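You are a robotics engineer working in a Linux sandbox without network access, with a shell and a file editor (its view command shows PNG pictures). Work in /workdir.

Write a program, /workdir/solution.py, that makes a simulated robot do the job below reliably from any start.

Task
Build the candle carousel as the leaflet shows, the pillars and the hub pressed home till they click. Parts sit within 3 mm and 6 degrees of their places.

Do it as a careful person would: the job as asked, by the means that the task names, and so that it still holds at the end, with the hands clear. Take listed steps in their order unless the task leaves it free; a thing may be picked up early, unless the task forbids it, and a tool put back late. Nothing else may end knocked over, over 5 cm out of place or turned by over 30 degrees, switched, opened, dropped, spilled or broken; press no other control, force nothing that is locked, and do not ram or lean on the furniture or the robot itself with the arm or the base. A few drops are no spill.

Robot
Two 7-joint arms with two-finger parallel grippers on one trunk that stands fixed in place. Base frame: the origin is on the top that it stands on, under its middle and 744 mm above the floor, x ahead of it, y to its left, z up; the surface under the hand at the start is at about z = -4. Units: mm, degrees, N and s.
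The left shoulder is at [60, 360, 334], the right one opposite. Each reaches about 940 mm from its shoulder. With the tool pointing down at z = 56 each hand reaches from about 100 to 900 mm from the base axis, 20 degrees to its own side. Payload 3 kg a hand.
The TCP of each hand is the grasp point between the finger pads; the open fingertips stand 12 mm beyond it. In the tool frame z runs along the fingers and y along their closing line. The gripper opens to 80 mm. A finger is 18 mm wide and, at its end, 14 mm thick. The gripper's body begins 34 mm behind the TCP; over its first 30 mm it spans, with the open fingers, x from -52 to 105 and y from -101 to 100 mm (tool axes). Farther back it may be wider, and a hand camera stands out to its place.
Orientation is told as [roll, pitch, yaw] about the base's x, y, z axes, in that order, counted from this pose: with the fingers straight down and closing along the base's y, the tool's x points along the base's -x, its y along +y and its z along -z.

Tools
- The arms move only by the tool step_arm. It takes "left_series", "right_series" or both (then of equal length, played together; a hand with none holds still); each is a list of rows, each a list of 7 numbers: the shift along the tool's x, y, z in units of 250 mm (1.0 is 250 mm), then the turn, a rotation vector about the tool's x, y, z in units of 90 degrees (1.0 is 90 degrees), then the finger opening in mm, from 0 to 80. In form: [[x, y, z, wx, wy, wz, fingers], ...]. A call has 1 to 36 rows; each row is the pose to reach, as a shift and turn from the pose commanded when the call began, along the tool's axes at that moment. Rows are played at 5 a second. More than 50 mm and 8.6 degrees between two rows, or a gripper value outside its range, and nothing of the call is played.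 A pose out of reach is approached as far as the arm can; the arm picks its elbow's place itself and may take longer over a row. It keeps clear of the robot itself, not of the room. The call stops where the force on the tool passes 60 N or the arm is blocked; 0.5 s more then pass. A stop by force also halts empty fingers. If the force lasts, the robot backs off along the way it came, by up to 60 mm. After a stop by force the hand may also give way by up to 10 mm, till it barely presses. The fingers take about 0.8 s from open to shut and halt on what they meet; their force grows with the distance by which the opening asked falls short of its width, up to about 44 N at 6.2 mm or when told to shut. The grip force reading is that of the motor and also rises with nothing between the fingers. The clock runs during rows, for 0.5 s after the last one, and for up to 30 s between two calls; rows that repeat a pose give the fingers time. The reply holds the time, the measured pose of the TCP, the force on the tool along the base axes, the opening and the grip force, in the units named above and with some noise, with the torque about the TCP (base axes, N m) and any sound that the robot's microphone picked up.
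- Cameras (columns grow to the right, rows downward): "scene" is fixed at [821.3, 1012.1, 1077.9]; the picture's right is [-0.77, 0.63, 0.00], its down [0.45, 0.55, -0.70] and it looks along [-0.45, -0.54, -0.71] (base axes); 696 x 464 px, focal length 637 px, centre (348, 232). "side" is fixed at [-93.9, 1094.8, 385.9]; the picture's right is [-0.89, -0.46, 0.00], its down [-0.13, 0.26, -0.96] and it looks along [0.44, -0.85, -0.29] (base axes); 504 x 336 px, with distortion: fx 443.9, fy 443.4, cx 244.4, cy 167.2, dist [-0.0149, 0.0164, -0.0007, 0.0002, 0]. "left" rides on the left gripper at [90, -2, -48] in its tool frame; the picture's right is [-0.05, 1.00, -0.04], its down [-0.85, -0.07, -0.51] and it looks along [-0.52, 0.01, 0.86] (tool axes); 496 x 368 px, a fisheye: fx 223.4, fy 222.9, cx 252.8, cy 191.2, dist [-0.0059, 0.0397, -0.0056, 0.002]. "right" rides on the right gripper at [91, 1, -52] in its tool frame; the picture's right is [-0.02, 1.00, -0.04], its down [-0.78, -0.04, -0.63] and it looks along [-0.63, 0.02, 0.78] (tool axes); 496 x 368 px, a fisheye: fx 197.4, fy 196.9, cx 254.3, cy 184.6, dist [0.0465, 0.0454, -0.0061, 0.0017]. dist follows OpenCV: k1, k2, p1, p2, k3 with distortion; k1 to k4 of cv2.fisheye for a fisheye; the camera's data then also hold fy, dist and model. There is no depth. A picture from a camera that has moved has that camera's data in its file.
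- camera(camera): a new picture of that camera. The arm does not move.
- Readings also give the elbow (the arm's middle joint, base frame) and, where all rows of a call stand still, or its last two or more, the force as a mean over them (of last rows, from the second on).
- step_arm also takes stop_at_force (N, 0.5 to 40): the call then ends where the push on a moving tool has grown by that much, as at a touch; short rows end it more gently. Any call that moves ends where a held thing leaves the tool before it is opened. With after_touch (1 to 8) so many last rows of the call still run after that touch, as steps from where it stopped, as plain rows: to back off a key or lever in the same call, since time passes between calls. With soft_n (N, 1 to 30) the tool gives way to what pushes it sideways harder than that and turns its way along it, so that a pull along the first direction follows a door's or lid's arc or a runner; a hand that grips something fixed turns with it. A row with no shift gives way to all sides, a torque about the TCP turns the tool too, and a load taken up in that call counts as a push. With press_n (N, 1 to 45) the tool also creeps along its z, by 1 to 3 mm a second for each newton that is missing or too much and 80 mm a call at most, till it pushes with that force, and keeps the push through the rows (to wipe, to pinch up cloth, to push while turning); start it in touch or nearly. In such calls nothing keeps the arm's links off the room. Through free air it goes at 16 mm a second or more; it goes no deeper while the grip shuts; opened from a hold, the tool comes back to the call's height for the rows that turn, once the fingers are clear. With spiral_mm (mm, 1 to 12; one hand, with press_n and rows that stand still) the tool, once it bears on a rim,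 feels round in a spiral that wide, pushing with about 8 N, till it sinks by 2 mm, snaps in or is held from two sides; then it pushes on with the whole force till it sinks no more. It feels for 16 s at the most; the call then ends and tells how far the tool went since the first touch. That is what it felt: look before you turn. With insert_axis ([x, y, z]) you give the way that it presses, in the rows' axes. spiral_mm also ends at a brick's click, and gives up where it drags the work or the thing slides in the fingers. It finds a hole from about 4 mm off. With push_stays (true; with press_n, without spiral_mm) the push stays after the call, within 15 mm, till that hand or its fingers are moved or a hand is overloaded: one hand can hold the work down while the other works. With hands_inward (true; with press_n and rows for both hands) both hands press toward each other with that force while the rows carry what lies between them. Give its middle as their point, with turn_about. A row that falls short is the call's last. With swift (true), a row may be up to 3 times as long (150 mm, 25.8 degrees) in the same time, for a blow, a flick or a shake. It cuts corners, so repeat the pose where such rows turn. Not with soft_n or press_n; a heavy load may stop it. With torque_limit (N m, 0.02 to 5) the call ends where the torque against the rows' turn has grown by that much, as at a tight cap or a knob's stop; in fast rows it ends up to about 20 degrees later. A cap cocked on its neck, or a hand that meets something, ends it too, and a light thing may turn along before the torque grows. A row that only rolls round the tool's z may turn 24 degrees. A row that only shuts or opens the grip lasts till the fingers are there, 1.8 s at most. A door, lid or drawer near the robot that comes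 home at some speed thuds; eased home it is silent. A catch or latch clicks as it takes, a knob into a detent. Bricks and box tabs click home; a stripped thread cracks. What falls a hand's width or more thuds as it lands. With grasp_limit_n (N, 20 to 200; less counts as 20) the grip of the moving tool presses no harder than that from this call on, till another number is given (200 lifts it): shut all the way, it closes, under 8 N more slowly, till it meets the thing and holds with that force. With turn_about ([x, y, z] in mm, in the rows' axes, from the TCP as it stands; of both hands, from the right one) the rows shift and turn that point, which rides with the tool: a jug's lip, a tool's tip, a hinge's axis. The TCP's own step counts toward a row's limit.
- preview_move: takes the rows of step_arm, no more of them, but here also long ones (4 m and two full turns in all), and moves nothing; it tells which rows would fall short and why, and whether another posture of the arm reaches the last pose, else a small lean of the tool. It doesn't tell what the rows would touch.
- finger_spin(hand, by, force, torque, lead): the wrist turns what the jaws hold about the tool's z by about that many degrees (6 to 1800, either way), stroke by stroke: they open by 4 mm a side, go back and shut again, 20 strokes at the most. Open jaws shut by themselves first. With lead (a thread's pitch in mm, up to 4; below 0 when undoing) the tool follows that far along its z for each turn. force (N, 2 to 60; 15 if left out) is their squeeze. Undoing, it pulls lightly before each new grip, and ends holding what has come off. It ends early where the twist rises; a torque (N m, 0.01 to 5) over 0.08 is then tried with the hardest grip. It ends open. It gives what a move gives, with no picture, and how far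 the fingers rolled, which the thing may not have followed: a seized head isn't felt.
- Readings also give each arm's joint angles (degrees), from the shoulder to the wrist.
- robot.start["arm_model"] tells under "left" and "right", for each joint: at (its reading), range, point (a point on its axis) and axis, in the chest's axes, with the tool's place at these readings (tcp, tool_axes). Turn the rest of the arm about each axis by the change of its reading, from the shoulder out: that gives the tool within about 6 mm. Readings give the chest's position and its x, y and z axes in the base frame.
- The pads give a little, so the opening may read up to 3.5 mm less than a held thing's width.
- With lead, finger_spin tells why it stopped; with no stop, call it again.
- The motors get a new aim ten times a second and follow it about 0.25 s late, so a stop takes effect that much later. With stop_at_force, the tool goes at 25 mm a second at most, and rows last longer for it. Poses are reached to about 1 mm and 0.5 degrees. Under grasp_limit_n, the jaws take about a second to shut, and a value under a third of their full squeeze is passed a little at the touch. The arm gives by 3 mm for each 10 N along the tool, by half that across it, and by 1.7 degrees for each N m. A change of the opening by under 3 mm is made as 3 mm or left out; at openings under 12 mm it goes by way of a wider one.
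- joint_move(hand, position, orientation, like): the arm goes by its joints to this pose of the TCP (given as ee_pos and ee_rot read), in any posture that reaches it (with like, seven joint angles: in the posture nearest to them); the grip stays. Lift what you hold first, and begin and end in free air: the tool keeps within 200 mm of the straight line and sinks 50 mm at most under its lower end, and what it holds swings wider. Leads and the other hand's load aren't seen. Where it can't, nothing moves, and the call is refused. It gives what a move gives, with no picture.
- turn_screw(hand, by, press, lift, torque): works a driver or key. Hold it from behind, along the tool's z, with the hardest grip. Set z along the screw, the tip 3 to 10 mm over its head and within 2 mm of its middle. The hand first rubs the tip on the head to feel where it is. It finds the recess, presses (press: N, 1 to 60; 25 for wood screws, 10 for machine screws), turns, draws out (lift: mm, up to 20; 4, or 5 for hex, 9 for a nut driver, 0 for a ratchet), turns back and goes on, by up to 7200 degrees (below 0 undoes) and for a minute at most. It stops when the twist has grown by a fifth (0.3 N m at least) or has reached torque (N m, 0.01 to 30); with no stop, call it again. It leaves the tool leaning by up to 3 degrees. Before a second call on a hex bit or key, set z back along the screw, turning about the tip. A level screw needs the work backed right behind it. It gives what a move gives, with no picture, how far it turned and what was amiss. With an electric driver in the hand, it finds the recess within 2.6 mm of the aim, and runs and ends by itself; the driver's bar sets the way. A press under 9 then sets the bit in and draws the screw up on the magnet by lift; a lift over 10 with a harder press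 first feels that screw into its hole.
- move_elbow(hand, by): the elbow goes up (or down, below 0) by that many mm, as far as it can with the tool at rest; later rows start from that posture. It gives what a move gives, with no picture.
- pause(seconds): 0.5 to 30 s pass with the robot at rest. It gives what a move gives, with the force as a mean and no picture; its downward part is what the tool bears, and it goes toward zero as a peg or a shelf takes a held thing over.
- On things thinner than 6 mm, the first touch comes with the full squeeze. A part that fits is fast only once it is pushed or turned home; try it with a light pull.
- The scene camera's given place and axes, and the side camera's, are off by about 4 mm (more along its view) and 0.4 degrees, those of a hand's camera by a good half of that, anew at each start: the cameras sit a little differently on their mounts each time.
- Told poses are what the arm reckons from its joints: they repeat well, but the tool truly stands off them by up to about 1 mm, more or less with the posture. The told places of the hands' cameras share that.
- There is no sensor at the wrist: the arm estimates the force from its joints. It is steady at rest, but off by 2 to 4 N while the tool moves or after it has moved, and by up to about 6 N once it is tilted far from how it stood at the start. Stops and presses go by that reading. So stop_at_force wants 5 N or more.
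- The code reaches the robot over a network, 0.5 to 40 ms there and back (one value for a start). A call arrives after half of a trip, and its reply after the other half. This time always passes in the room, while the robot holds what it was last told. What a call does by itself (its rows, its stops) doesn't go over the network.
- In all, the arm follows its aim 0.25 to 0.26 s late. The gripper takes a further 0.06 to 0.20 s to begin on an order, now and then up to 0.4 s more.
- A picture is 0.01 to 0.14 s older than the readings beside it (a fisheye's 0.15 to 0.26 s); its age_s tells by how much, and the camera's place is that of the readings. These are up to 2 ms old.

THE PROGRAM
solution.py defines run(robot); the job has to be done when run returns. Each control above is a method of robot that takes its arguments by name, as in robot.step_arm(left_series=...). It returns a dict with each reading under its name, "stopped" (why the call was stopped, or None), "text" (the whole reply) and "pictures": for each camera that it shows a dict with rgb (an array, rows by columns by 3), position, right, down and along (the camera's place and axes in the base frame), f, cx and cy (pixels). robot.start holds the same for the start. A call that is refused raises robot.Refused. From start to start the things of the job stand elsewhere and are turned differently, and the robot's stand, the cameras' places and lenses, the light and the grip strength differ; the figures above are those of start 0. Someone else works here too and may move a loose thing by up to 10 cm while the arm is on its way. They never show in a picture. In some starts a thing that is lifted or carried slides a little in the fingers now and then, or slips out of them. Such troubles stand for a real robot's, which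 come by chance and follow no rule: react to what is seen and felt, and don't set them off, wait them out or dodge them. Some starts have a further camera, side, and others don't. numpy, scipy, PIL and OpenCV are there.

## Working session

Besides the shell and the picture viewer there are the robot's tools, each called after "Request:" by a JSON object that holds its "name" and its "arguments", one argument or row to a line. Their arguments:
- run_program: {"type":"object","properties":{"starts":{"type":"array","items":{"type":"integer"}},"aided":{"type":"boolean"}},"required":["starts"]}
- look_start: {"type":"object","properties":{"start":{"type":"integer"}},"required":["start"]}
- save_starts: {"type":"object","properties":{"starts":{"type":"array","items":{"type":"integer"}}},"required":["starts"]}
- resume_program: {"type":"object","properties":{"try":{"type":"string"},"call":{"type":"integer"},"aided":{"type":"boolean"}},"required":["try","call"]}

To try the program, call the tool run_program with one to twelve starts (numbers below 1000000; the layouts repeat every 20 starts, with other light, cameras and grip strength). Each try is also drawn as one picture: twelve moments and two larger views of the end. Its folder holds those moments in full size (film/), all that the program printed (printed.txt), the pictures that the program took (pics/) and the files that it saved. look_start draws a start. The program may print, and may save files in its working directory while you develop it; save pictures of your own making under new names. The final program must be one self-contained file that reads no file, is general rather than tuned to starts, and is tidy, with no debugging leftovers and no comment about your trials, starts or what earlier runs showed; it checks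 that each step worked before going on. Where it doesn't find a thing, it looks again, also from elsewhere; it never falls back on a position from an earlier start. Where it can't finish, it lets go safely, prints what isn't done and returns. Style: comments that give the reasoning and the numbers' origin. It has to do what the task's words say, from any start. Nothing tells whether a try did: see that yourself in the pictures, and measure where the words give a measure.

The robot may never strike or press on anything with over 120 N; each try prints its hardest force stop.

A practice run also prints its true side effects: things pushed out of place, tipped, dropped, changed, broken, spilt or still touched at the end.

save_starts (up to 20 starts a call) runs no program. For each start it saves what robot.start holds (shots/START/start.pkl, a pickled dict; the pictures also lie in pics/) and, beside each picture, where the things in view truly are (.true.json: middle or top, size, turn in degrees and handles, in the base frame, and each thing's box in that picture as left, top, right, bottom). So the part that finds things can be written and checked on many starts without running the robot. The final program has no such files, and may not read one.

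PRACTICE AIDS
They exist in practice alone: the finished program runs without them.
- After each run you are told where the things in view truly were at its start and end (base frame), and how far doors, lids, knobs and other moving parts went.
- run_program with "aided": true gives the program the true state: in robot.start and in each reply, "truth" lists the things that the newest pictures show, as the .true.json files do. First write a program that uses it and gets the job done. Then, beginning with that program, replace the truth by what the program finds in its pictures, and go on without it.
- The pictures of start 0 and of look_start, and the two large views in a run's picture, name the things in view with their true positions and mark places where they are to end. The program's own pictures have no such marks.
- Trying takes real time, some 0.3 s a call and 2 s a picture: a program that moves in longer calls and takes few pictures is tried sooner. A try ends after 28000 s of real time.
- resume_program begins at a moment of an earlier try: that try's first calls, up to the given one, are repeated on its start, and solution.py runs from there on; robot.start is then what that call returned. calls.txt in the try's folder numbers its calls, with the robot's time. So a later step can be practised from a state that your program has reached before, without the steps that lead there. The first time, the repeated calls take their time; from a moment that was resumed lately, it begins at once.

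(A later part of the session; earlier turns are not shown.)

Request:
{"name": "run_program", "arguments": {
  "starts": [508186,619207,720228,831249,942270,153291,264312,375333,486354,597375,608402,719422]
}}

```text
start 508186: the program ran to its end; ended at 1101 s after 947 calls; force stops 0; side effects: none; picture: runs/068_start508186/film.png
truly, at the start (base frame, mm): carousel base middle [302.0, 40.0, 18.0], turned -74.0 degrees; spindle middle [467.0, 223.0, 104.0], turned -90.0 degrees; carousel disc middle [261.0, 242.0, 17.0], turned 22.0 degrees; fir tree middle [307.0, 369.0, 31.0], turned -127.0 degrees; toadstool middle [247.0, 323.0, 24.0], turned -1.0 degrees; wooden bell middle [223.0, 421.0, 25.0], turned 6.0 degrees; three-armed crown middle [354.0, -256.0, 22.0], turned -67.0 degrees; vane middle [248.0, -459.0, 24.0], turned -69.0 degrees; vane middle [293.0, -441.0, 24.0], turned -69.0 degrees; vane middle [338.0, -424.0, 24.0], turned -69.0 degrees; vane middle [382.0, -406.0, 24.0], turned -69.0 degrees; vane middle [427.0, -389.0, 24.0], turned -69.0 degrees; vane middle [472.0, -371.0, 24.0], turned -69.0 degrees; small red candle middle [346.0, 367.0, 36.0], turned -148.0 degrees; small red candle middle [372.0, 314.0, 36.0], turned -140.0 degrees; small red candle middle [372.0, 268.0, 36.0], turned 19.0 degrees
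truly, at the end (base frame, mm): carousel base middle [302.0, 42.0, 18.0], turned -75.0 degrees; spindle middle [303.0, 42.0, 121.0], turned -127.0 degrees; carousel disc middle [302.0, 42.0, 62.0], turned 50.0 degrees; fir tree middle [328.0, 21.0, 81.0], turned -133.0 degrees; toadstool middle [308.0, 76.0, 75.0], turned 36.0 degrees; wooden bell middle [270.0, 31.0, 76.0], turned -131.0 degrees; three-armed crown middle [298.0, 24.0, 189.0], turned -105.0 degrees; vane middle [321.0, -18.0, 247.0], turned -74.0 degrees; vane middle [243.0, 57.0, 247.0], turned 166.0 degrees; vane middle [260.0, -3.0, 247.0], turned -134.0 degrees; vane middle [364.0, 27.0, 246.0], turned -14.0 degrees; vane middle [286.0, 101.0, 247.0], turned 106.0 degrees; vane middle [347.0, 86.0, 246.0], turned 46.0 degrees; small red candle middle [322.0, 117.0, 52.0], turned -78.0 degrees; small red candle middle [228.0, 21.0, 52.0], turned 175.0 degrees; small red candle middle [357.0, -12.0, 52.0], turned 71.0 degrees

start 619207: the program ran to its end; ended at 1109 s after 966 calls; force stops 0; side effects: none; picture: runs/068_start619207/film.png
truly, at the start (base frame, mm): carousel base middle [397.0, -70.0, 21.0], turned -80.0 degrees; spindle middle [419.0, 125.0, 105.0], turned -101.0 degrees; carousel disc middle [225.0, 180.0, 20.0], turned -114.0 degrees; fir tree middle [287.0, 284.0, 33.0], turned 80.0 degrees; toadstool middle [203.0, 252.0, 26.0], turned -99.0 degrees; wooden bell middle [236.0, 333.0, 27.0], turned 6.0 degrees; three-armed crown middle [398.0, -365.0, 25.0], turned 114.0 degrees; vane middle [224.0, -525.0, 27.0], turned -97.0 degrees; vane middle [271.0, -531.0, 27.0], turned -97.0 degrees; vane middle [318.0, -537.0, 27.0], turned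 -97.0 degrees; vane middle [364.0, -542.0, 27.0], turned -97.0 degrees; vane middle [411.0, -548.0, 27.0], turned -97.0 degrees; vane middle [458.0, -554.0, 27.0], turned -97.0 degrees; small red candle middle [353.0, 275.0, 38.0], turned 106.0 degrees; small red candle middle [345.0, 230.0, 38.0], turned -170.0 degrees; small red candle middle [336.0, 186.0, 38.0], turned 95.0 degrees
truly, at the end (base frame, mm): carousel base middle [396.0, -70.0, 21.0], turned -80.0 degrees; spindle middle [397.0, -69.0, 121.0], turned -126.0 degrees; carousel disc middle [396.0, -70.0, 64.0], turned 163.0 degrees; fir tree middle [406.0, -38.0, 83.0], turned -76.0 degrees; toadstool middle [364.0, -77.0, 77.0], turned 153.0 degrees; wooden bell middle [419.0, -94.0, 77.0], turned -138.0 degrees; three-armed crown middle [414.0, -66.0, 188.0], turned 10.0 degrees; vane middle [352.0, -109.0, 245.0], turned -138.0 degrees; vane middle [410.0, -128.0, 245.0], turned -78.0 degrees; vane middle [340.0, -49.0, 245.0], turned 162.0 degrees; vane middle [443.0, -28.0, 244.0], turned 42.0 degrees; vane middle [385.0, -9.0, 245.0], turned 102.0 degrees; vane middle [456.0, -88.0, 245.0], turned -18.0 degrees; small red candle middle [322.0, -82.0, 54.0], turned 54.0 degrees; small red candle middle [445.0, -128.0, 54.0], turned -64.0 degrees; small red candle middle [423.0, 1.0, 54.0], turned 20.0 degrees

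start 720228: the program ran to its end; ended at 1129 s after 954 calls; force stops 0; side effects: none; picture: runs/068_start720228/film.png
truly, at the start (base frame, mm): carousel base middle [394.0, -54.0, 16.0], turned -122.0 degrees; spindle middle [472.0, 208.0, 105.0], turned -91.0 degrees; carousel disc middle [278.0, 226.0, 15.0], turned -2.0 degrees; fir tree middle [278.0, 390.0, 29.0], turned -32.0 degrees; toadstool middle [248.0, 428.0, 22.0], turned -21.0 degrees; wooden bell middle [220.0, 338.0, 23.0], turned -2.0 degrees; three-armed crown middle [423.0, -290.0, 20.0], turned 86.0 degrees; vane middle [227.0, -424.0, 23.0], turned -92.0 degrees; vane middle [276.0, -426.0, 23.0], turned -92.0 degrees; vane middle [326.0, -428.0, 23.0], turned -92.0 degrees; vane middle [375.0, -430.0, 23.0], turned -92.0 degrees; vane middle [425.0, -432.0, 23.0], turned -92.0 degrees; vane middle [474.0, -435.0, 23.0], turned -92.0 degrees; small red candle middle [361.0, 364.0, 35.0], turned 73.0 degrees; small red candle middle [362.0, 306.0, 35.0], turned -15.0 degrees; small red candle middle [383.0, 260.0, 35.0], turned 161.0 degrees
truly, at the end (base frame, mm): carousel base middle [394.0, -54.0, 16.0], turned -123.0 degrees; spindle middle [394.0, -53.0, 122.0], turned -122.0 degrees; carousel disc middle [394.0, -54.0, 62.0], turned -124.0 degrees; fir tree middle [365.0, -34.0, 82.0], turned 138.0 degrees; toadstool middle [391.0, -88.0, 75.0], turned -163.0 degrees; wooden bell middle [425.0, -38.0, 76.0], turned 108.0 degrees; three-armed crown middle [409.0, -63.0, 192.0], turned -33.0 degrees; vane middle [423.0, -109.0, 252.0], turned -64.0 degrees; vane middle [366.0, 5.0, 251.0], turned 116.0 degrees; vane middle [331.0, -48.0, 252.0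], turned 176.0 degrees; vane middle [459.0, -56.0, 251.0], turned -4.0 degrees; vane middle [359.0, -105.0, 252.0], turned -124.0 degrees; vane middle [430.0, 1.0, 251.0], turned 56.0 degrees; small red candle middle [327.0, -11.0, 52.0], turned -90.0 degrees; small red candle middle [390.0, -133.0, 52.0], turned -132.0 degrees; small red candle middle [465.0, -18.0, 52.0], turned -138.0 degrees

start 831249: the program ran to its end; ended at 1130 s after 976 calls; force stops 0; side effects: none; picture: runs/068_start831249/film.png
truly, at the start (base frame, mm): carousel base middle [339.0, -43.0, 13.0], turned -60.0 degrees; spindle middle [474.0, 172.0, 95.0], turned -91.0 degrees; carousel disc middle [284.0, 208.0, 12.0], turned -82.0 degrees; fir tree middle [271.0, 367.0, 25.0], turned -176.0 degrees; toadstool middle [321.0, 306.0, 18.0], turned -83.0 degrees; wooden bell middle [256.0, 294.0, 19.0], turned -165.0 degrees; three-armed crown middle [420.0, -312.0, 18.0], turned -16.0 degrees; vane middle [262.0, -435.0, 19.0], turned -97.0 degrees; vane middle [308.0, -440.0, 19.0], turned -97.0 degrees; vane middle [354.0, -446.0, 19.0], turned -97.0 degrees; vane middle [400.0, -451.0, 19.0], turned -97.0 degrees; vane middle [446.0, -457.0, 19.0], turned -97.0 degrees; vane middle [492.0, -463.0, 19.0], turned -97.0 degrees; small red candle middle [386.0, 309.0, 30.0], turned 173.0 degrees; small red candle middle [385.0, 265.0, 30.0], turned 119.0 degrees; small red candle middle [404.0, 217.0, 30.0], turned -32.0 degrees
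truly, at the end (base frame, mm): carousel base middle [338.0, -44.0, 13.0], turned -60.0 degrees; spindle middle [338.0, -43.0, 111.0], turned -125.0 degrees; carousel disc middle [338.0, -43.0, 55.0], turned -59.0 degrees; fir tree middle [310.0, -61.0, 74.0], turned 23.0 degrees; toadstool middle [366.0, -59.0, 67.0], turned 57.0 degrees; wooden bell middle [337.0, -11.0, 68.0], turned -68.0 degrees; three-armed crown middle [353.0, -35.0, 177.0], turned 30.0 degrees; vane middle [279.0, -44.0, 233.0], turned -178.0 degrees; vane middle [398.0, -41.0, 232.0], turned 1.0 degrees; vane middle [370.0, -93.0, 233.0], turned -59.0 degrees; vane middle [307.0, 9.0, 232.0], turned 122.0 degrees; vane middle [310.0, -95.0, 233.0], turned -119.0 degrees; vane middle [367.0, 10.0, 232.0], turned 61.0 degrees; small red candle middle [274.0, -81.0, 46.0], turned 129.0 degrees; small red candle middle [402.0, -81.0, 46.0], turned -125.0 degrees; small red candle middle [339.0, 32.0, 46.0], turned 98.0 degrees

start 942270: the program ran to its end; ended at 1172 s after 984 calls; force stops 0; side effects: none; picture: runs/068_start942270/film.png
truly, at the start (base frame, mm): carousel base middle [304.0, 3.0, 22.0], turned -102.0 degrees; spindle middle [503.0, 183.0, 105.0], turned -91.0 degrees; carousel disc middle [291.0, 207.0, 21.0], turned -113.0 degrees; fir tree middle [261.0, 390.0, 34.0], turned -72.0 degrees; toadstool middle [252.0, 279.0, 27.0], turned -51.0 degrees; wooden bell middle [309.0, 352.0, 28.0], turned 100.0 degrees; three-armed crown middle [369.0, -237.0, 25.0], turned 66.0 degrees; vane middle [222.0, -424.0, 28.0], turned -82.0 degrees; vane middle [268.0, -418.0, 28.0], turned -82.0 degrees; vane middle [315.0, -411.0, 28.0], turned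 -82.0 degrees; vane middle [361.0, -405.0, 28.0], turned -82.0 degrees; vane middle [408.0, -399.0, 28.0], turned -82.0 degrees; vane middle [454.0, -393.0, 28.0], turned -82.0 degrees; small red candle middle [412.0, 321.0, 39.0], turned 175.0 degrees; small red candle middle [412.0, 276.0, 39.0], turned -1.0 degrees; small red candle middle [401.0, 207.0, 39.0], turned 121.0 degrees
truly, at the end (base frame, mm): carousel base middle [305.0, 3.0, 22.0], turned -102.0 degrees; spindle middle [305.0, 3.0, 121.0], turned -124.0 degrees; carousel disc middle [305.0, 3.0, 65.0], turned -102.0 degrees; fir tree middle [273.0, 9.0, 83.0], turned 11.0 degrees; toadstool middle [315.0, -28.0, 77.0], turned -33.0 degrees; wooden bell middle [327.0, 27.0, 78.0], turned 156.0 degrees; three-armed crown middle [299.0, 20.0, 188.0], turned 108.0 degrees; vane middle [294.0, -55.0, 245.0], turned -101.0 degrees; vane middle [317.0, 64.0, 244.0], turned 79.0 degrees; vane middle [351.0, -36.0, 244.0], turned -41.0 degrees; vane middle [248.0, -15.0, 245.0], turned -161.0 degrees; vane middle [363.0, 24.0, 244.0], turned 19.0 degrees; vane middle [260.0, 44.0, 244.0], turned 139.0 degrees; small red candle middle [231.0, 18.0, 55.0], turned 102.0 degrees; small red candle middle [329.0, -69.0, 55.0], turned 72.0 degrees; small red candle middle [355.0, 59.0, 55.0], turned -46.0 degrees

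start 153291: the program ran to its end; ended at 1183 s after 992 calls; force stops 0; side effects: none; picture: runs/068_start153291/film.png
truly, at the start (base frame, mm): carousel base middle [292.0, 6.0, 19.0], turned -56.0 degrees; spindle middle [450.0, 230.0, 103.0], turned -84.0 degrees; carousel disc middle [238.0, 236.0, 18.0], turned 77.0 degrees; fir tree middle [194.0, 299.0, 31.0], turned 100.0 degrees; toadstool middle [242.0, 348.0, 25.0], turned 46.0 degrees; wooden bell middle [210.0, 407.0, 26.0], turned 171.0 degrees; three-armed crown middle [462.0, -296.0, 22.0], turned 91.0 degrees; vane middle [266.0, -424.0, 25.0], turned -92.0 degrees; vane middle [313.0, -426.0, 25.0], turned -92.0 degrees; vane middle [360.0, -428.0, 25.0], turned -92.0 degrees; vane middle [407.0, -430.0, 25.0], turned -92.0 degrees; vane middle [453.0, -432.0, 25.0], turned -92.0 degrees; vane middle [500.0, -433.0, 25.0], turned -92.0 degrees; small red candle middle [345.0, 350.0, 37.0], turned 69.0 degrees; small red candle middle [350.0, 305.0, 37.0], turned -65.0 degrees; small red candle middle [354.0, 261.0, 37.0], turned -138.0 degrees
truly, at the end (base frame, mm): carousel base middle [292.0, 7.0, 19.0], turned -56.0 degrees; spindle middle [292.0, 7.0, 119.0], turned -122.0 degrees; carousel disc middle [292.0, 7.0, 62.0], turned -53.0 degrees; fir tree middle [266.0, -13.0, 81.0], turned 22.0 degrees; toadstool middle [322.0, -6.0, 74.0], turned 11.0 degrees; wooden bell middle [288.0, 39.0, 75.0], turned -87.0 degrees; three-armed crown middle [276.0, 15.0, 185.0], turned 154.0 degrees; vane middle [266.0, -48.0, 241.0], turned -116.0 degrees; vane middle [326.0, -43.0, 241.0], turned -56.0 degrees; vane middle [318.0, 61.0, 241.0], turned 64.0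 degrees; vane middle [232.0, 2.0, 242.0], turned -176.0 degrees; vane middle [258.0, 57.0, 242.0], turned 124.0 degrees; vane middle [353.0, 11.0, 241.0], turned 4.0 degrees; small red candle middle [229.0, -35.0, 52.0], turned -41.0 degrees; small red candle middle [287.0, 82.0, 52.0], turned 162.0 degrees; small red candle middle [359.0, -27.0, 52.0], turned -67.0 degrees

start 264312: the program ran to its end; ended at 1217 s after 995 calls; force stops 0; side effects: none; picture: runs/068_start264312/film.png
truly, at the start (base frame, mm): carousel base middle [340.0, -46.0, 14.0], turned -105.0 degrees; spindle middle [455.0, 209.0, 97.0], turned -92.0 degrees; carousel disc middle [268.0, 227.0, 13.0], turned 75.0 degrees; fir tree middle [216.0, 346.0, 26.0], turned -178.0 degrees; toadstool middle [272.0, 355.0, 19.0], turned 136.0 degrees; wooden bell middle [236.0, 411.0, 20.0], turned -92.0 degrees; three-armed crown middle [373.0, -226.0, 9.0], turned -168.0 degrees; vane middle [274.0, -478.0, 20.0], turned -76.0 degrees; vane middle [320.0, -467.0, 20.0], turned -76.0 degrees; vane middle [365.0, -456.0, 20.0], turned -76.0 degrees; vane middle [410.0, -445.0, 20.0], turned -76.0 degrees; vane middle [455.0, -434.0, 20.0], turned -76.0 degrees; vane middle [500.0, -422.0, 20.0], turned -76.0 degrees; small red candle middle [369.0, 348.0, 31.0], turned -136.0 degrees; small red candle middle [367.0, 303.0, 31.0], turned -179.0 degrees; small red candle middle [365.0, 259.0, 31.0], turned -164.0 degrees
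truly, at the end (base frame, mm): carousel base middle [340.0, -45.0, 14.0], turned -105.0 degrees; spindle middle [341.0, -45.0, 113.0], turned -131.0 degrees; carousel disc middle [340.0, -46.0, 56.0], turned 10.0 degrees; fir tree middle [346.0, -78.0, 75.0], turned 90.0 degrees; toadstool middle [365.0, -25.0, 68.0], turned 141.0 degrees; wooden bell middle [310.0, -34.0, 70.0], turned 92.0 degrees; three-armed crown middle [336.0, -29.0, 179.0], turned 105.0 degrees; vane middle [324.0, -103.0, 235.0], turned -107.0 degrees; vane middle [283.0, -60.0, 235.0], turned -167.0 degrees; vane middle [400.0, -31.0, 234.0], turned 13.0 degrees; vane middle [359.0, 12.0, 234.0], turned 73.0 degrees; vane middle [300.0, -2.0, 235.0], turned 133.0 degrees; vane middle [383.0, -89.0, 234.0], turned -47.0 degrees; small red candle middle [268.0, -26.0, 47.0], turned 136.0 degrees; small red candle middle [360.0, -117.0, 47.0], turned -100.0 degrees; small red candle middle [393.0, 7.0, 47.0], turned -23.0 degrees

start 375333: the program ran to its end; ended at 1160 s after 988 calls; force stops 0; side effects: none; picture: runs/068_start375333/film.png
truly, at the start (base frame, mm): carousel base middle [367.0, -132.0, 19.0], turned -113.0 degrees; spindle middle [423.0, 56.0, 104.0], turned -78.0 degrees; carousel disc middle [235.0, 46.0, 18.0], turned 117.0 degrees; fir tree middle [173.0, 127.0, 31.0], turned 102.0 degrees; toadstool middle [209.0, 152.0, 24.0], turned 52.0 degrees; wooden bell middle [175.0, 182.0, 25.0], turned 57.0 degrees; three-armed crown middle [446.0, -398.0, 23.0], turned -78.0 degrees; vane middle [293.0, -557.0, 25.0], turned -78.0 degrees; vane middle [340.0, -548.0, 25.0], turned -78.0 degrees; vane middle [387.0, -538.0, 25.0],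 turned -78.0 degrees; vane middle [434.0, -528.0, 25.0], turned -78.0 degrees; vane middle [480.0, -519.0, 25.0], turned -78.0 degrees; vane middle [527.0, -509.0, 25.0], turned -78.0 degrees; small red candle middle [307.0, 174.0, 36.0], turned -61.0 degrees; small red candle middle [293.0, 135.0, 36.0], turned -26.0 degrees; small red candle middle [300.0, 96.0, 36.0], turned 157.0 degrees
truly, at the end (base frame, mm): carousel base middle [367.0, -132.0, 19.0], turned -113.0 degrees; spindle middle [368.0, -132.0, 120.0], turned -95.0 degrees; carousel disc middle [368.0, -132.0, 62.0], turned 126.0 degrees; fir tree middle [395.0, -113.0, 81.0], turned -65.0 degrees; toadstool middle [338.0, -119.0, 75.0], turned 143.0 degrees; wooden bell middle [371.0, -166.0, 76.0], turned 11.0 degrees; three-armed crown middle [384.0, -139.0, 188.0], turned -23.0 degrees; vane middle [345.0, -189.0, 246.0], turned -113.0 degrees; vane middle [392.0, -75.0, 245.0], turned 67.0 degrees; vane middle [307.0, -139.0, 246.0], turned -173.0 degrees; vane middle [430.0, -124.0, 245.0], turned 7.0 degrees; vane middle [406.0, -181.0, 246.0], turned -53.0 degrees; vane middle [331.0, -83.0, 246.0], turned 127.0 degrees; small red candle middle [297.0, -102.0, 52.0], turned -96.0 degrees; small red candle middle [377.0, -208.0, 52.0], turned -14.0 degrees; small red candle middle [429.0, -86.0, 52.0], turned 87.0 degrees

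start 486354: the program ran to its end; ended at 1142 s after 951 calls; force stops 0; side effects: none; picture: runs/068_start486354/film.png
truly, at the start (base frame, mm): carousel base middle [349.0, -38.0, 13.0], turned -86.0 degrees; spindle middle [510.0, 226.0, 96.0], turned -77.0 degrees; carousel disc middle [294.0, 220.0, 12.0], turned -123.0 degrees; fir tree middle [285.0, 343.0, 25.0], turned 160.0 degrees; toadstool middle [242.0, 274.0, 19.0], turned -125.0 degrees; wooden bell middle [226.0, 366.0, 19.0], turned -66.0 degrees; three-armed crown middle [426.0, -322.0, 15.0], turned -19.0 degrees; vane middle [246.0, -479.0, 19.0], turned -88.0 degrees; vane middle [293.0, -478.0, 19.0], turned -88.0 degrees; vane middle [339.0, -477.0, 19.0], turned -88.0 degrees; vane middle [386.0, -475.0, 19.0], turned -88.0 degrees; vane middle [433.0, -474.0, 19.0], turned -88.0 degrees; vane middle [479.0, -473.0, 19.0], turned -88.0 degrees; small red candle middle [390.0, 337.0, 30.0], turned 175.0 degrees; small red candle middle [400.0, 294.0, 30.0], turned 170.0 degrees; small red candle middle [410.0, 250.0, 30.0], turned 176.0 degrees
truly, at the end (base frame, mm): carousel base middle [349.0, -37.0, 13.0], turned -85.0 degrees; spindle middle [349.0, -37.0, 112.0], turned -115.0 degrees; carousel disc middle [349.0, -37.0, 56.0], turned 32.0 degrees; fir tree middle [366.0, -65.0, 74.0], turned 67.0 degrees; toadstool middle [364.0, -8.0, 68.0], turned -57.0 degrees; wooden bell middle [316.0, -38.0, 69.0], turned 15.0 degrees; three-armed crown middle [367.0, -35.0, 179.0], turned 5.0 degrees; vane middle [354.0, -96.0, 235.0], turned -87.0 degrees; vane middle [300.0, -69.0, 235.0], turned -147.0 degrees; vane middle [297.0, -9.0, 235.0],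 turned 153.0 degrees; vane middle [401.0, -3.0, 234.0], turned 33.0 degrees; vane middle [404.0, -64.0, 234.0], turned -27.0 degrees; vane middle [347.0, 24.0, 234.0], turned 93.0 degrees; small red candle middle [275.0, -43.0, 46.0], turned 97.0 degrees; small red candle middle [391.0, -98.0, 46.0], turned -176.0 degrees; small red candle middle [381.0, 30.0, 46.0], turned -73.0 degrees

start 597375: the program ran to its end; ended at 1159 s after 972 calls; force stops 0; side effects: none; picture: runs/068_start597375/film.png
truly, at the start (base frame, mm): carousel base middle [385.0, -126.0, 15.0], turned -84.0 degrees; spindle middle [461.0, 130.0, 104.0], turned -81.0 degrees; carousel disc middle [269.0, 118.0, 14.0], turned 146.0 degrees; fir tree middle [243.0, 257.0, 28.0], turned -55.0 degrees; toadstool middle [180.0, 206.0, 21.0], turned -123.0 degrees; wooden bell middle [199.0, 282.0, 22.0], turned 157.0 degrees; three-armed crown middle [438.0, -361.0, 19.0], turned 49.0 degrees; vane middle [269.0, -537.0, 22.0], turned -86.0 degrees; vane middle [319.0, -533.0, 22.0], turned -86.0 degrees; vane middle [368.0, -530.0, 22.0], turned -86.0 degrees; vane middle [417.0, -526.0, 22.0], turned -86.0 degrees; vane middle [467.0, -523.0, 22.0], turned -86.0 degrees; vane middle [516.0, -519.0, 22.0], turned -86.0 degrees; small red candle middle [345.0, 258.0, 34.0], turned -114.0 degrees; small red candle middle [353.0, 211.0, 34.0], turned -98.0 degrees; small red candle middle [368.0, 136.0, 34.0], turned -129.0 degrees
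truly, at the end (base frame, mm): carousel base middle [384.0, -125.0, 15.0], turned -84.0 degrees; spindle middle [384.0, -125.0, 121.0], turned -99.0 degrees; carousel disc middle [384.0, -125.0, 61.0], turned 155.0 degrees; fir tree middle [399.0, -93.0, 80.0], turned 4.0 degrees; toadstool middle [349.0, -127.0, 74.0], turned 124.0 degrees; wooden bell middle [404.0, -153.0, 75.0], turned -120.0 degrees; three-armed crown middle [374.0, -110.0, 191.0], turned 126.0 degrees; vane middle [326.0, -99.0, 251.0], turned 157.0 degrees; vane middle [393.0, -188.0, 251.0], turned -83.0 degrees; vane middle [444.0, -149.0, 250.0], turned -23.0 degrees; vane middle [436.0, -85.0, 250.0], turned 37.0 degrees; vane middle [334.0, -163.0, 251.0], turned -143.0 degrees; vane middle [377.0, -61.0, 250.0], turned 97.0 degrees; small red candle middle [430.0, -189.0, 51.0], turned 13.0 degrees; small red candle middle [305.0, -133.0, 51.0], turned 171.0 degrees; small red candle middle [416.0, -53.0, 51.0], turned -25.0 degrees

start 608402: the program ran to its end; ended at 692 s after 492 calls; force stops 0; side effects: none; picture: runs/068_start608402/film.png
truly, at the start (base frame, mm): carousel base middle [368.0, 30.0, 20.0], turned -81.0 degrees; spindle middle [478.0, 236.0, 106.0], turned -87.0 degrees; carousel disc middle [292.0, 244.0, 19.0], turned -8.0 degrees; fir tree middle [250.0, 397.0, 33.0], turned -27.0 degrees; toadstool middle [241.0, 318.0, 26.0], turned 119.0 degrees; wooden bell middle [299.0, 367.0, 27.0], turned 170.0 degrees; three-armed crown middle [471.0, -229.0, 25.0], turned -90.0 degrees; vane middle [290.0, -355.0, 27.0], turned -90.0 degrees; vane middle [338.0, -354.0, 27.0], turned -90.0 degrees; vane middle [386.0, -354.0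, 27.0], turned -90.0 degrees; vane middle [433.0, -354.0, 27.0], turned -90.0 degrees; vane middle [481.0, -354.0, 27.0], turned -90.0 degrees; vane middle [529.0, -353.0, 27.0], turned -90.0 degrees; small red candle middle [383.0, 371.0, 38.0], turned -171.0 degrees; small red candle middle [361.0, 337.0, 38.0], turned 164.0 degrees; small red candle middle [388.0, 280.0, 38.0], turned 102.0 degrees
truly, at the end (base frame, mm): carousel base middle [368.0, 30.0, 20.0], turned -81.0 degrees; spindle middle [368.0, 33.0, 122.0], turned -115.0 degrees; carousel disc middle [368.0, 31.0, 64.0], turned 58.0 degrees; fir tree middle [250.0, 397.0, 33.0], turned -27.0 degrees; toadstool middle [381.0, 74.0, 74.0], turned -81.0 degrees; wooden bell middle [298.0, 367.0, 27.0], turned 170.0 degrees; three-armed crown middle [471.0, -229.0, 25.0], turned -90.0 degrees; vane middle [290.0, -355.0, 27.0], turned -90.0 degrees; vane middle [338.0, -354.0, 27.0], turned -90.0 degrees; vane middle [386.0, -354.0, 27.0], turned -90.0 degrees; vane middle [433.0, -354.0, 27.0], turned -90.0 degrees; vane middle [481.0, -354.0, 27.0], turned -90.0 degrees; vane middle [529.0, -353.0, 27.0], turned -90.0 degrees; small red candle middle [383.0, 371.0, 38.0], turned -171.0 degrees; small red candle middle [361.0, 337.0, 38.0], turned 164.0 degrees; small red candle middle [388.0, 280.0, 38.0], turned 102.0 degrees

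start 719422: the program ran to its end; ended at 1156 s after 996 calls; force stops 0; side effects: none; picture: runs/068_start719422/film.png
truly, at the start (base frame, mm): carousel base middle [368.0, 30.0, 20.0], turned -81.0 degrees; spindle middle [478.0, 236.0, 106.0], turned -87.0 degrees; carousel disc middle [292.0, 244.0, 19.0], turned -8.0 degrees; fir tree middle [250.0, 397.0, 33.0], turned -27.0 degrees; toadstool middle [241.0, 318.0, 26.0], turned 119.0 degrees; wooden bell middle [299.0, 367.0, 27.0], turned 170.0 degrees; three-armed crown middle [471.0, -229.0, 25.0], turned -90.0 degrees; vane middle [290.0, -355.0, 27.0], turned -90.0 degrees; vane middle [338.0, -355.0, 27.0], turned -90.0 degrees; vane middle [386.0, -354.0, 27.0], turned -90.0 degrees; vane middle [433.0, -354.0, 27.0], turned -90.0 degrees; vane middle [481.0, -354.0, 27.0], turned -90.0 degrees; vane middle [529.0, -353.0, 27.0], turned -90.0 degrees; small red candle middle [384.0, 371.0, 38.0], turned -171.0 degrees; small red candle middle [361.0, 337.0, 38.0], turned 164.0 degrees; small red candle middle [388.0, 279.0, 38.0], turned 102.0 degrees
truly, at the end (base frame, mm): carousel base middle [369.0, 28.0, 20.0], turned -78.0 degrees; spindle middle [370.0, 29.0, 122.0], turned -114.0 degrees; carousel disc middle [369.0, 28.0, 64.0], turned 164.0 degrees; fir tree middle [379.0, 61.0, 83.0], turned -49.0 degrees; toadstool middle [337.0, 21.0, 77.0], turned 47.0 degrees; wooden bell middle [392.0, 4.0, 77.0], turned 70.0 degrees; three-armed crown middle [387.0, 32.0, 190.0], turned 12.0 degrees; vane middle [325.0, -12.0, 247.0], turned -137.0 degrees; vane middle [416.0, 71.0, 246.0], turned 43.0 degrees; vane middle [384.0, -31.0, 247.0], turned -77.0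 degrees; vane middle [311.0, 48.0, 247.0], turned 163.0 degrees; vane middle [357.0, 90.0, 247.0], turned 103.0 degrees; vane middle [429.0, 11.0, 247.0], turned -17.0 degrees; small red candle middle [295.0, 11.0, 54.0], turned -87.0 degrees; small red candle middle [393.0, 100.0, 54.0], turned -65.0 degrees; small red candle middle [421.0, -28.0, 54.0], turned 55.0 degrees
```

```bash
cd /workdir && dev/sum.sh 068 8 200
```

```text
== 068_start153291
[249 352s] !! side bell agr 0.78 n 65 tcp [-1.5 -0.1 1. ] rot [0.1 0. 0.1] foot [-1.5 -0.1 1.1] w 16.6 
[318 445s] !! side tree agr 0.57 n 44 tcp [-0.2 0.1 -0.2] rot [-0. 0. -0.] foot [-0.2 0.1 -0.2] w 16.0 
[328 458s] !! side tree agr 0.70 n 46 tcp [ 0.1 -0.3 0. ] rot [0.1 0.6 0.1] foot [ 0.4 -0.4 0.4] w 16.2 
[420 558s] !! Setback with the candle: joint_move was refused: it found no way there; nothing moved
[992 1183s] !! The carousel is built.
[992 1183s] RETURNED
== 068_start264312
[211 315s] !! side tree agr 0.65 n 55 tcp [0.9 0.6 2.2] rot [-0.2 -1.8 -0.2] foot [-0.2 0.8 1.3] w 16.7 
[765 959s] !! side vane agr 0.90 n 182 tcp [-0.2 0. -0. ] rot [ 0.2 0.2 -0.1] foot [-0.1 -0.1 -0.1] w 10.3 
[995 1218s] !! The carousel is built.
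[995 1218s] RETURNED
== 068_start375333
[142 189s] !! Setback with the disc: the right arm stopped: out of reach
[239 320s] !! The bell is not where it was.
[244 328s] !! Setback with the bell or toadstool: something was moved
[244 328s] !! Setback with the bell or toadstool: the right arm has no free way
[327 441s] !! The pillar is not where it was.
[334 451s] !! Setback with the candle: something was moved
[988 1160s] !! The carousel is built.
[988 1160s] RETURNED
== 068_start486354
[224 307s] !! side bell agr 0.83 n 85 tcp [0. 0. 0.2] rot [-0.1 -0.1 -0.1] foot [-0. 0.1 0.2] w 17.0 
[925 1104s] !! check vane agr 0.75 n 187 in seat [ 3.4 -0.4 0.9] lean 1.6 yaw 0.1 
[951 1142s] !! The carousel is built.
[951 1142s] RETURNED
== 068_start508186
[382 480s] !! Setback with the candle: the candle slid in the fingers
[390 494s] !! side candle agr 0.95 n 79 tcp [-2.5 -0.1 14.7] rot [-0.4 -0.9 -0.1] foot [-3.3 0.3 14.5] w 12.0 
[681 793s] !! side vane agr 0.91 n 174 tcp [-1.4 -0.2 2.4] rot [-0.3 -0.9 0.1] foot [-1.9 0. 2.7] w 10.4 
[947 1101s] !! The carousel is built.
[947 1101s] RETURNED
== 068_start597375
[192 264s] !! Setback with the bell or toadstool or tree: the fingers touched something on their way down
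[972 1159s] !! The carousel is built.
[972 1159s] RETURNED
== 068_start608402
[216 293s] >> step_arm stopped in row 5 (left hand): the held thing left the tool; the commanded pose is now the measured one ['heard: thud']
[217 294s] !! Setback with the disc: the disc left the fingers
[233 315s] !! Setback with the disc: the fingers touched something on their way down
[382 496s] !! check toadstool agr 0.30 n 65 in seat [-0. -1.1 -0. ] lean 0.5 yaw 90.0 
[392 510s] !! check toadstool agr 0.22 n 166 in seat [0. 0.2 0.2] lean 0.3 yaw 90.0 
[392 510s] !! Setback with the bell or toadstool or tree: it has not stayed in its place
[490 669s] !! Setback with the bell or toadstool or tree: the toadstool was not found
[492 692s] !! Not done: the toadstool was not found; not mounted: toadstool, bell, tree, candle, candle, candle, pillar, pillar, pillar, crown, hub, vane, vane, vane, vane, vane, vane
== 068_start619207
[249 346s] !! side bell agr 0.82 n 31 tcp [-9.3 -0. 4.8] rot [0.1 4.4 0.1] foot [-7.1 -0.1 6.6] w 17.0 
[966 1109s] !! The carousel is built.
[966 1109s] RETURNED
== 068_start719422
[639 750s] !! side crown agr 0.88 n 471 tcp [-1.5 -0.4 0.3] rot [ 0.2 4.4 -4.1] foot [ 0.1 -0.3 0.6] w 24.2 
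[996 1156s] !! The carousel is built.
[996 1156s] RETURNED
== 068_start720228
[173 225s] !! side disc agr 0.76 n 432 tcp [ 0. 0. -0.] rot [-0.1 -0. -0. ] foot [ 0. 0. -0.] w 15.7 
[284 393s] !! side bell agr 0.90 n 88 tcp [-0. -0.3 0.5] rot [-0.1 -0.4 -0.1] foot [-0.3 -0.3 0.2] w 17.8 
[296 408s] !! side bell agr 0.83 n 92 tcp [0.3 0.1 0. ] rot [-0.1 1.8 -0.1] foot [1.2 0.2 0.8] w 17.8 
[954 1128s] !! The carousel is built.
[954 1128s] RETURNED
== 068_start831249
[308 400s] !! Setback with the candle: the candle slid in the fingers
[314 408s] !! side candle agr 0.92 n 79 tcp [-5.2 0. 16.8] rot [-0.5 -0.9 -0.1] foot [-6. 0.5 16.5] w 11.5 
[699 811s] !! side vane agr 0.93 n 157 tcp [-1.5 0.1 2.2] rot [0.3 0.3 0.1] foot [-1.4 -0.1 2.1] w 10.1 
[731 849s] !! side vane agr 0.90 n 231 tcp [-0.5 -0.9 3.7] rot [-0.1 -3. 0.4] foot [-2.1 -0.9 2.9] w 9.7 
[976 1130s] !! The carousel is built.
[976 1130s] RETURNED
== 068_start942270
[142 195s] !! The candle is not where it was.
[151 207s] !! Setback with the disc: something was moved
[156 214s] !! The candle is not where it was.
[165 225s] !! Setback with the disc: something was moved
[984 1172s] !! The carousel is built.
[984 1172s] RETURNED
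```

```bash
cd /workdir && cat dev/pp.sh; grep -an "PICK\|PLACE\|Setback\|Not done" runs/068_start608402/printed.txt | cut -c1-220
```

```text
#!/bin/bash
# pp.sh RUN from to [width] : the main lines
grep -v "sight base\|>> step_arm stopped in row.*force" /workdir/runs/$1/printed.txt | awk -F'[][ ]' -v a=${2:-0} -v b=${3:-9999} '!/^\[/ || ($2>=a && $2<=b)' | sed 's/  */ /g; s/true mid-mine//' | cut -c1-${4:-170} | head -50
29:[120 180s] PICK spindle left [475. 233. 188.] yaw -18 tilt -1 cost 0.0 q [ 18. -13.   0. 147.  -3.  45.   2.] cpu 37
35:[137 201s] PLACE spindle left [367.  30. 203.] yaw -45 tilt -0 cost 0.0 q [ 47. -10.  -0. 143.   0.  47.   2.] cpu 38
45:[159 226s] PICK disc right [291. 244.  29.] yaw 82 tilt 0 cost 2.4 q [ 69.  37.  -0. 105.  -0.  39. -13.] cpu 39
50:[175 245s] PLACE disc right [340. -36.  61.] yaw 69 tilt 0 cost 0.6 q [ 49.  10.  -0. 151.   0.  19. -20.] cpu 40
59:[199 273s] PICK disc left [343. -35.  63.] yaw -135 tilt 71 cost 1.6 q [ 75.  34.  -1. 116. -55.  87. -26.] cpu 41
66:[215 292s] PLACE disc left [366.  30.  74.] yaw 45 tilt 71 cost 11.0 q [ 24.   5.  -0. 134.  62.  89.  38.] cpu 42
68:[217 294s] !! Setback with the disc: the disc left the fingers
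71:[224 302s] PICK disc left [282. -56.  41.] yaw -77 tilt 6 cost 0.0 q [ 65.  16.   1. 138. -44.  37.  28.] cpu 46
76:[233 315s] !! Setback with the disc: the fingers touched something on their way down
78:[240 324s] PICK disc left [283. -57.  40.] yaw -13 tilt -17 cost 0.5 q [ 65.  17.   1. 138. -44.  37.  88.] cpu 48
83:[252 337s] PLACE disc left [321.  85.  62.] yaw -51 tilt 0 cost 0.7 q [ 46.   5.   0. 160.  -0.  16.  -4.] cpu 48
91:[272 357s] PICK disc left [322.  85.  63.] yaw -169 tilt 71 cost 2.2 q [ 72.  13.  -0. 156. -94.  70. -11.] cpu 51
98:[286 374s] PLACE disc left [366.  31.  74.] yaw -50 tilt 71 cost 11.2 q [ 48.  33.  -0.  87.  -3. 130.  -2.] cpu 51
112:[318 412s] PICK toadstool left [240. 318.  44.] yaw -48 tilt 36 cost 1.0 q [ 23.  -4.   4. 166. -15.  52.  -8.] cpu 68
117:[335 448s] PLACE toadstool left [379.  61.  93.] yaw 111 tilt 36 cost 6.4 q [ 43.   5.   4. 149. 121.  14.  40.] cpu 69
150:[392 510s] !! Setback with the bell or toadstool or tree: it has not stayed in its place
161:[490 669s] !! Setback with the bell or toadstool or tree: the toadstool was not found
162:[492 692s] !! Not done: the toadstool was not found; not mounted: toadstool, bell, tree, candle, candle, candle, pillar, pillar, pillar, crown, hub, vane, vane, vane, vane, vane, vane
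```

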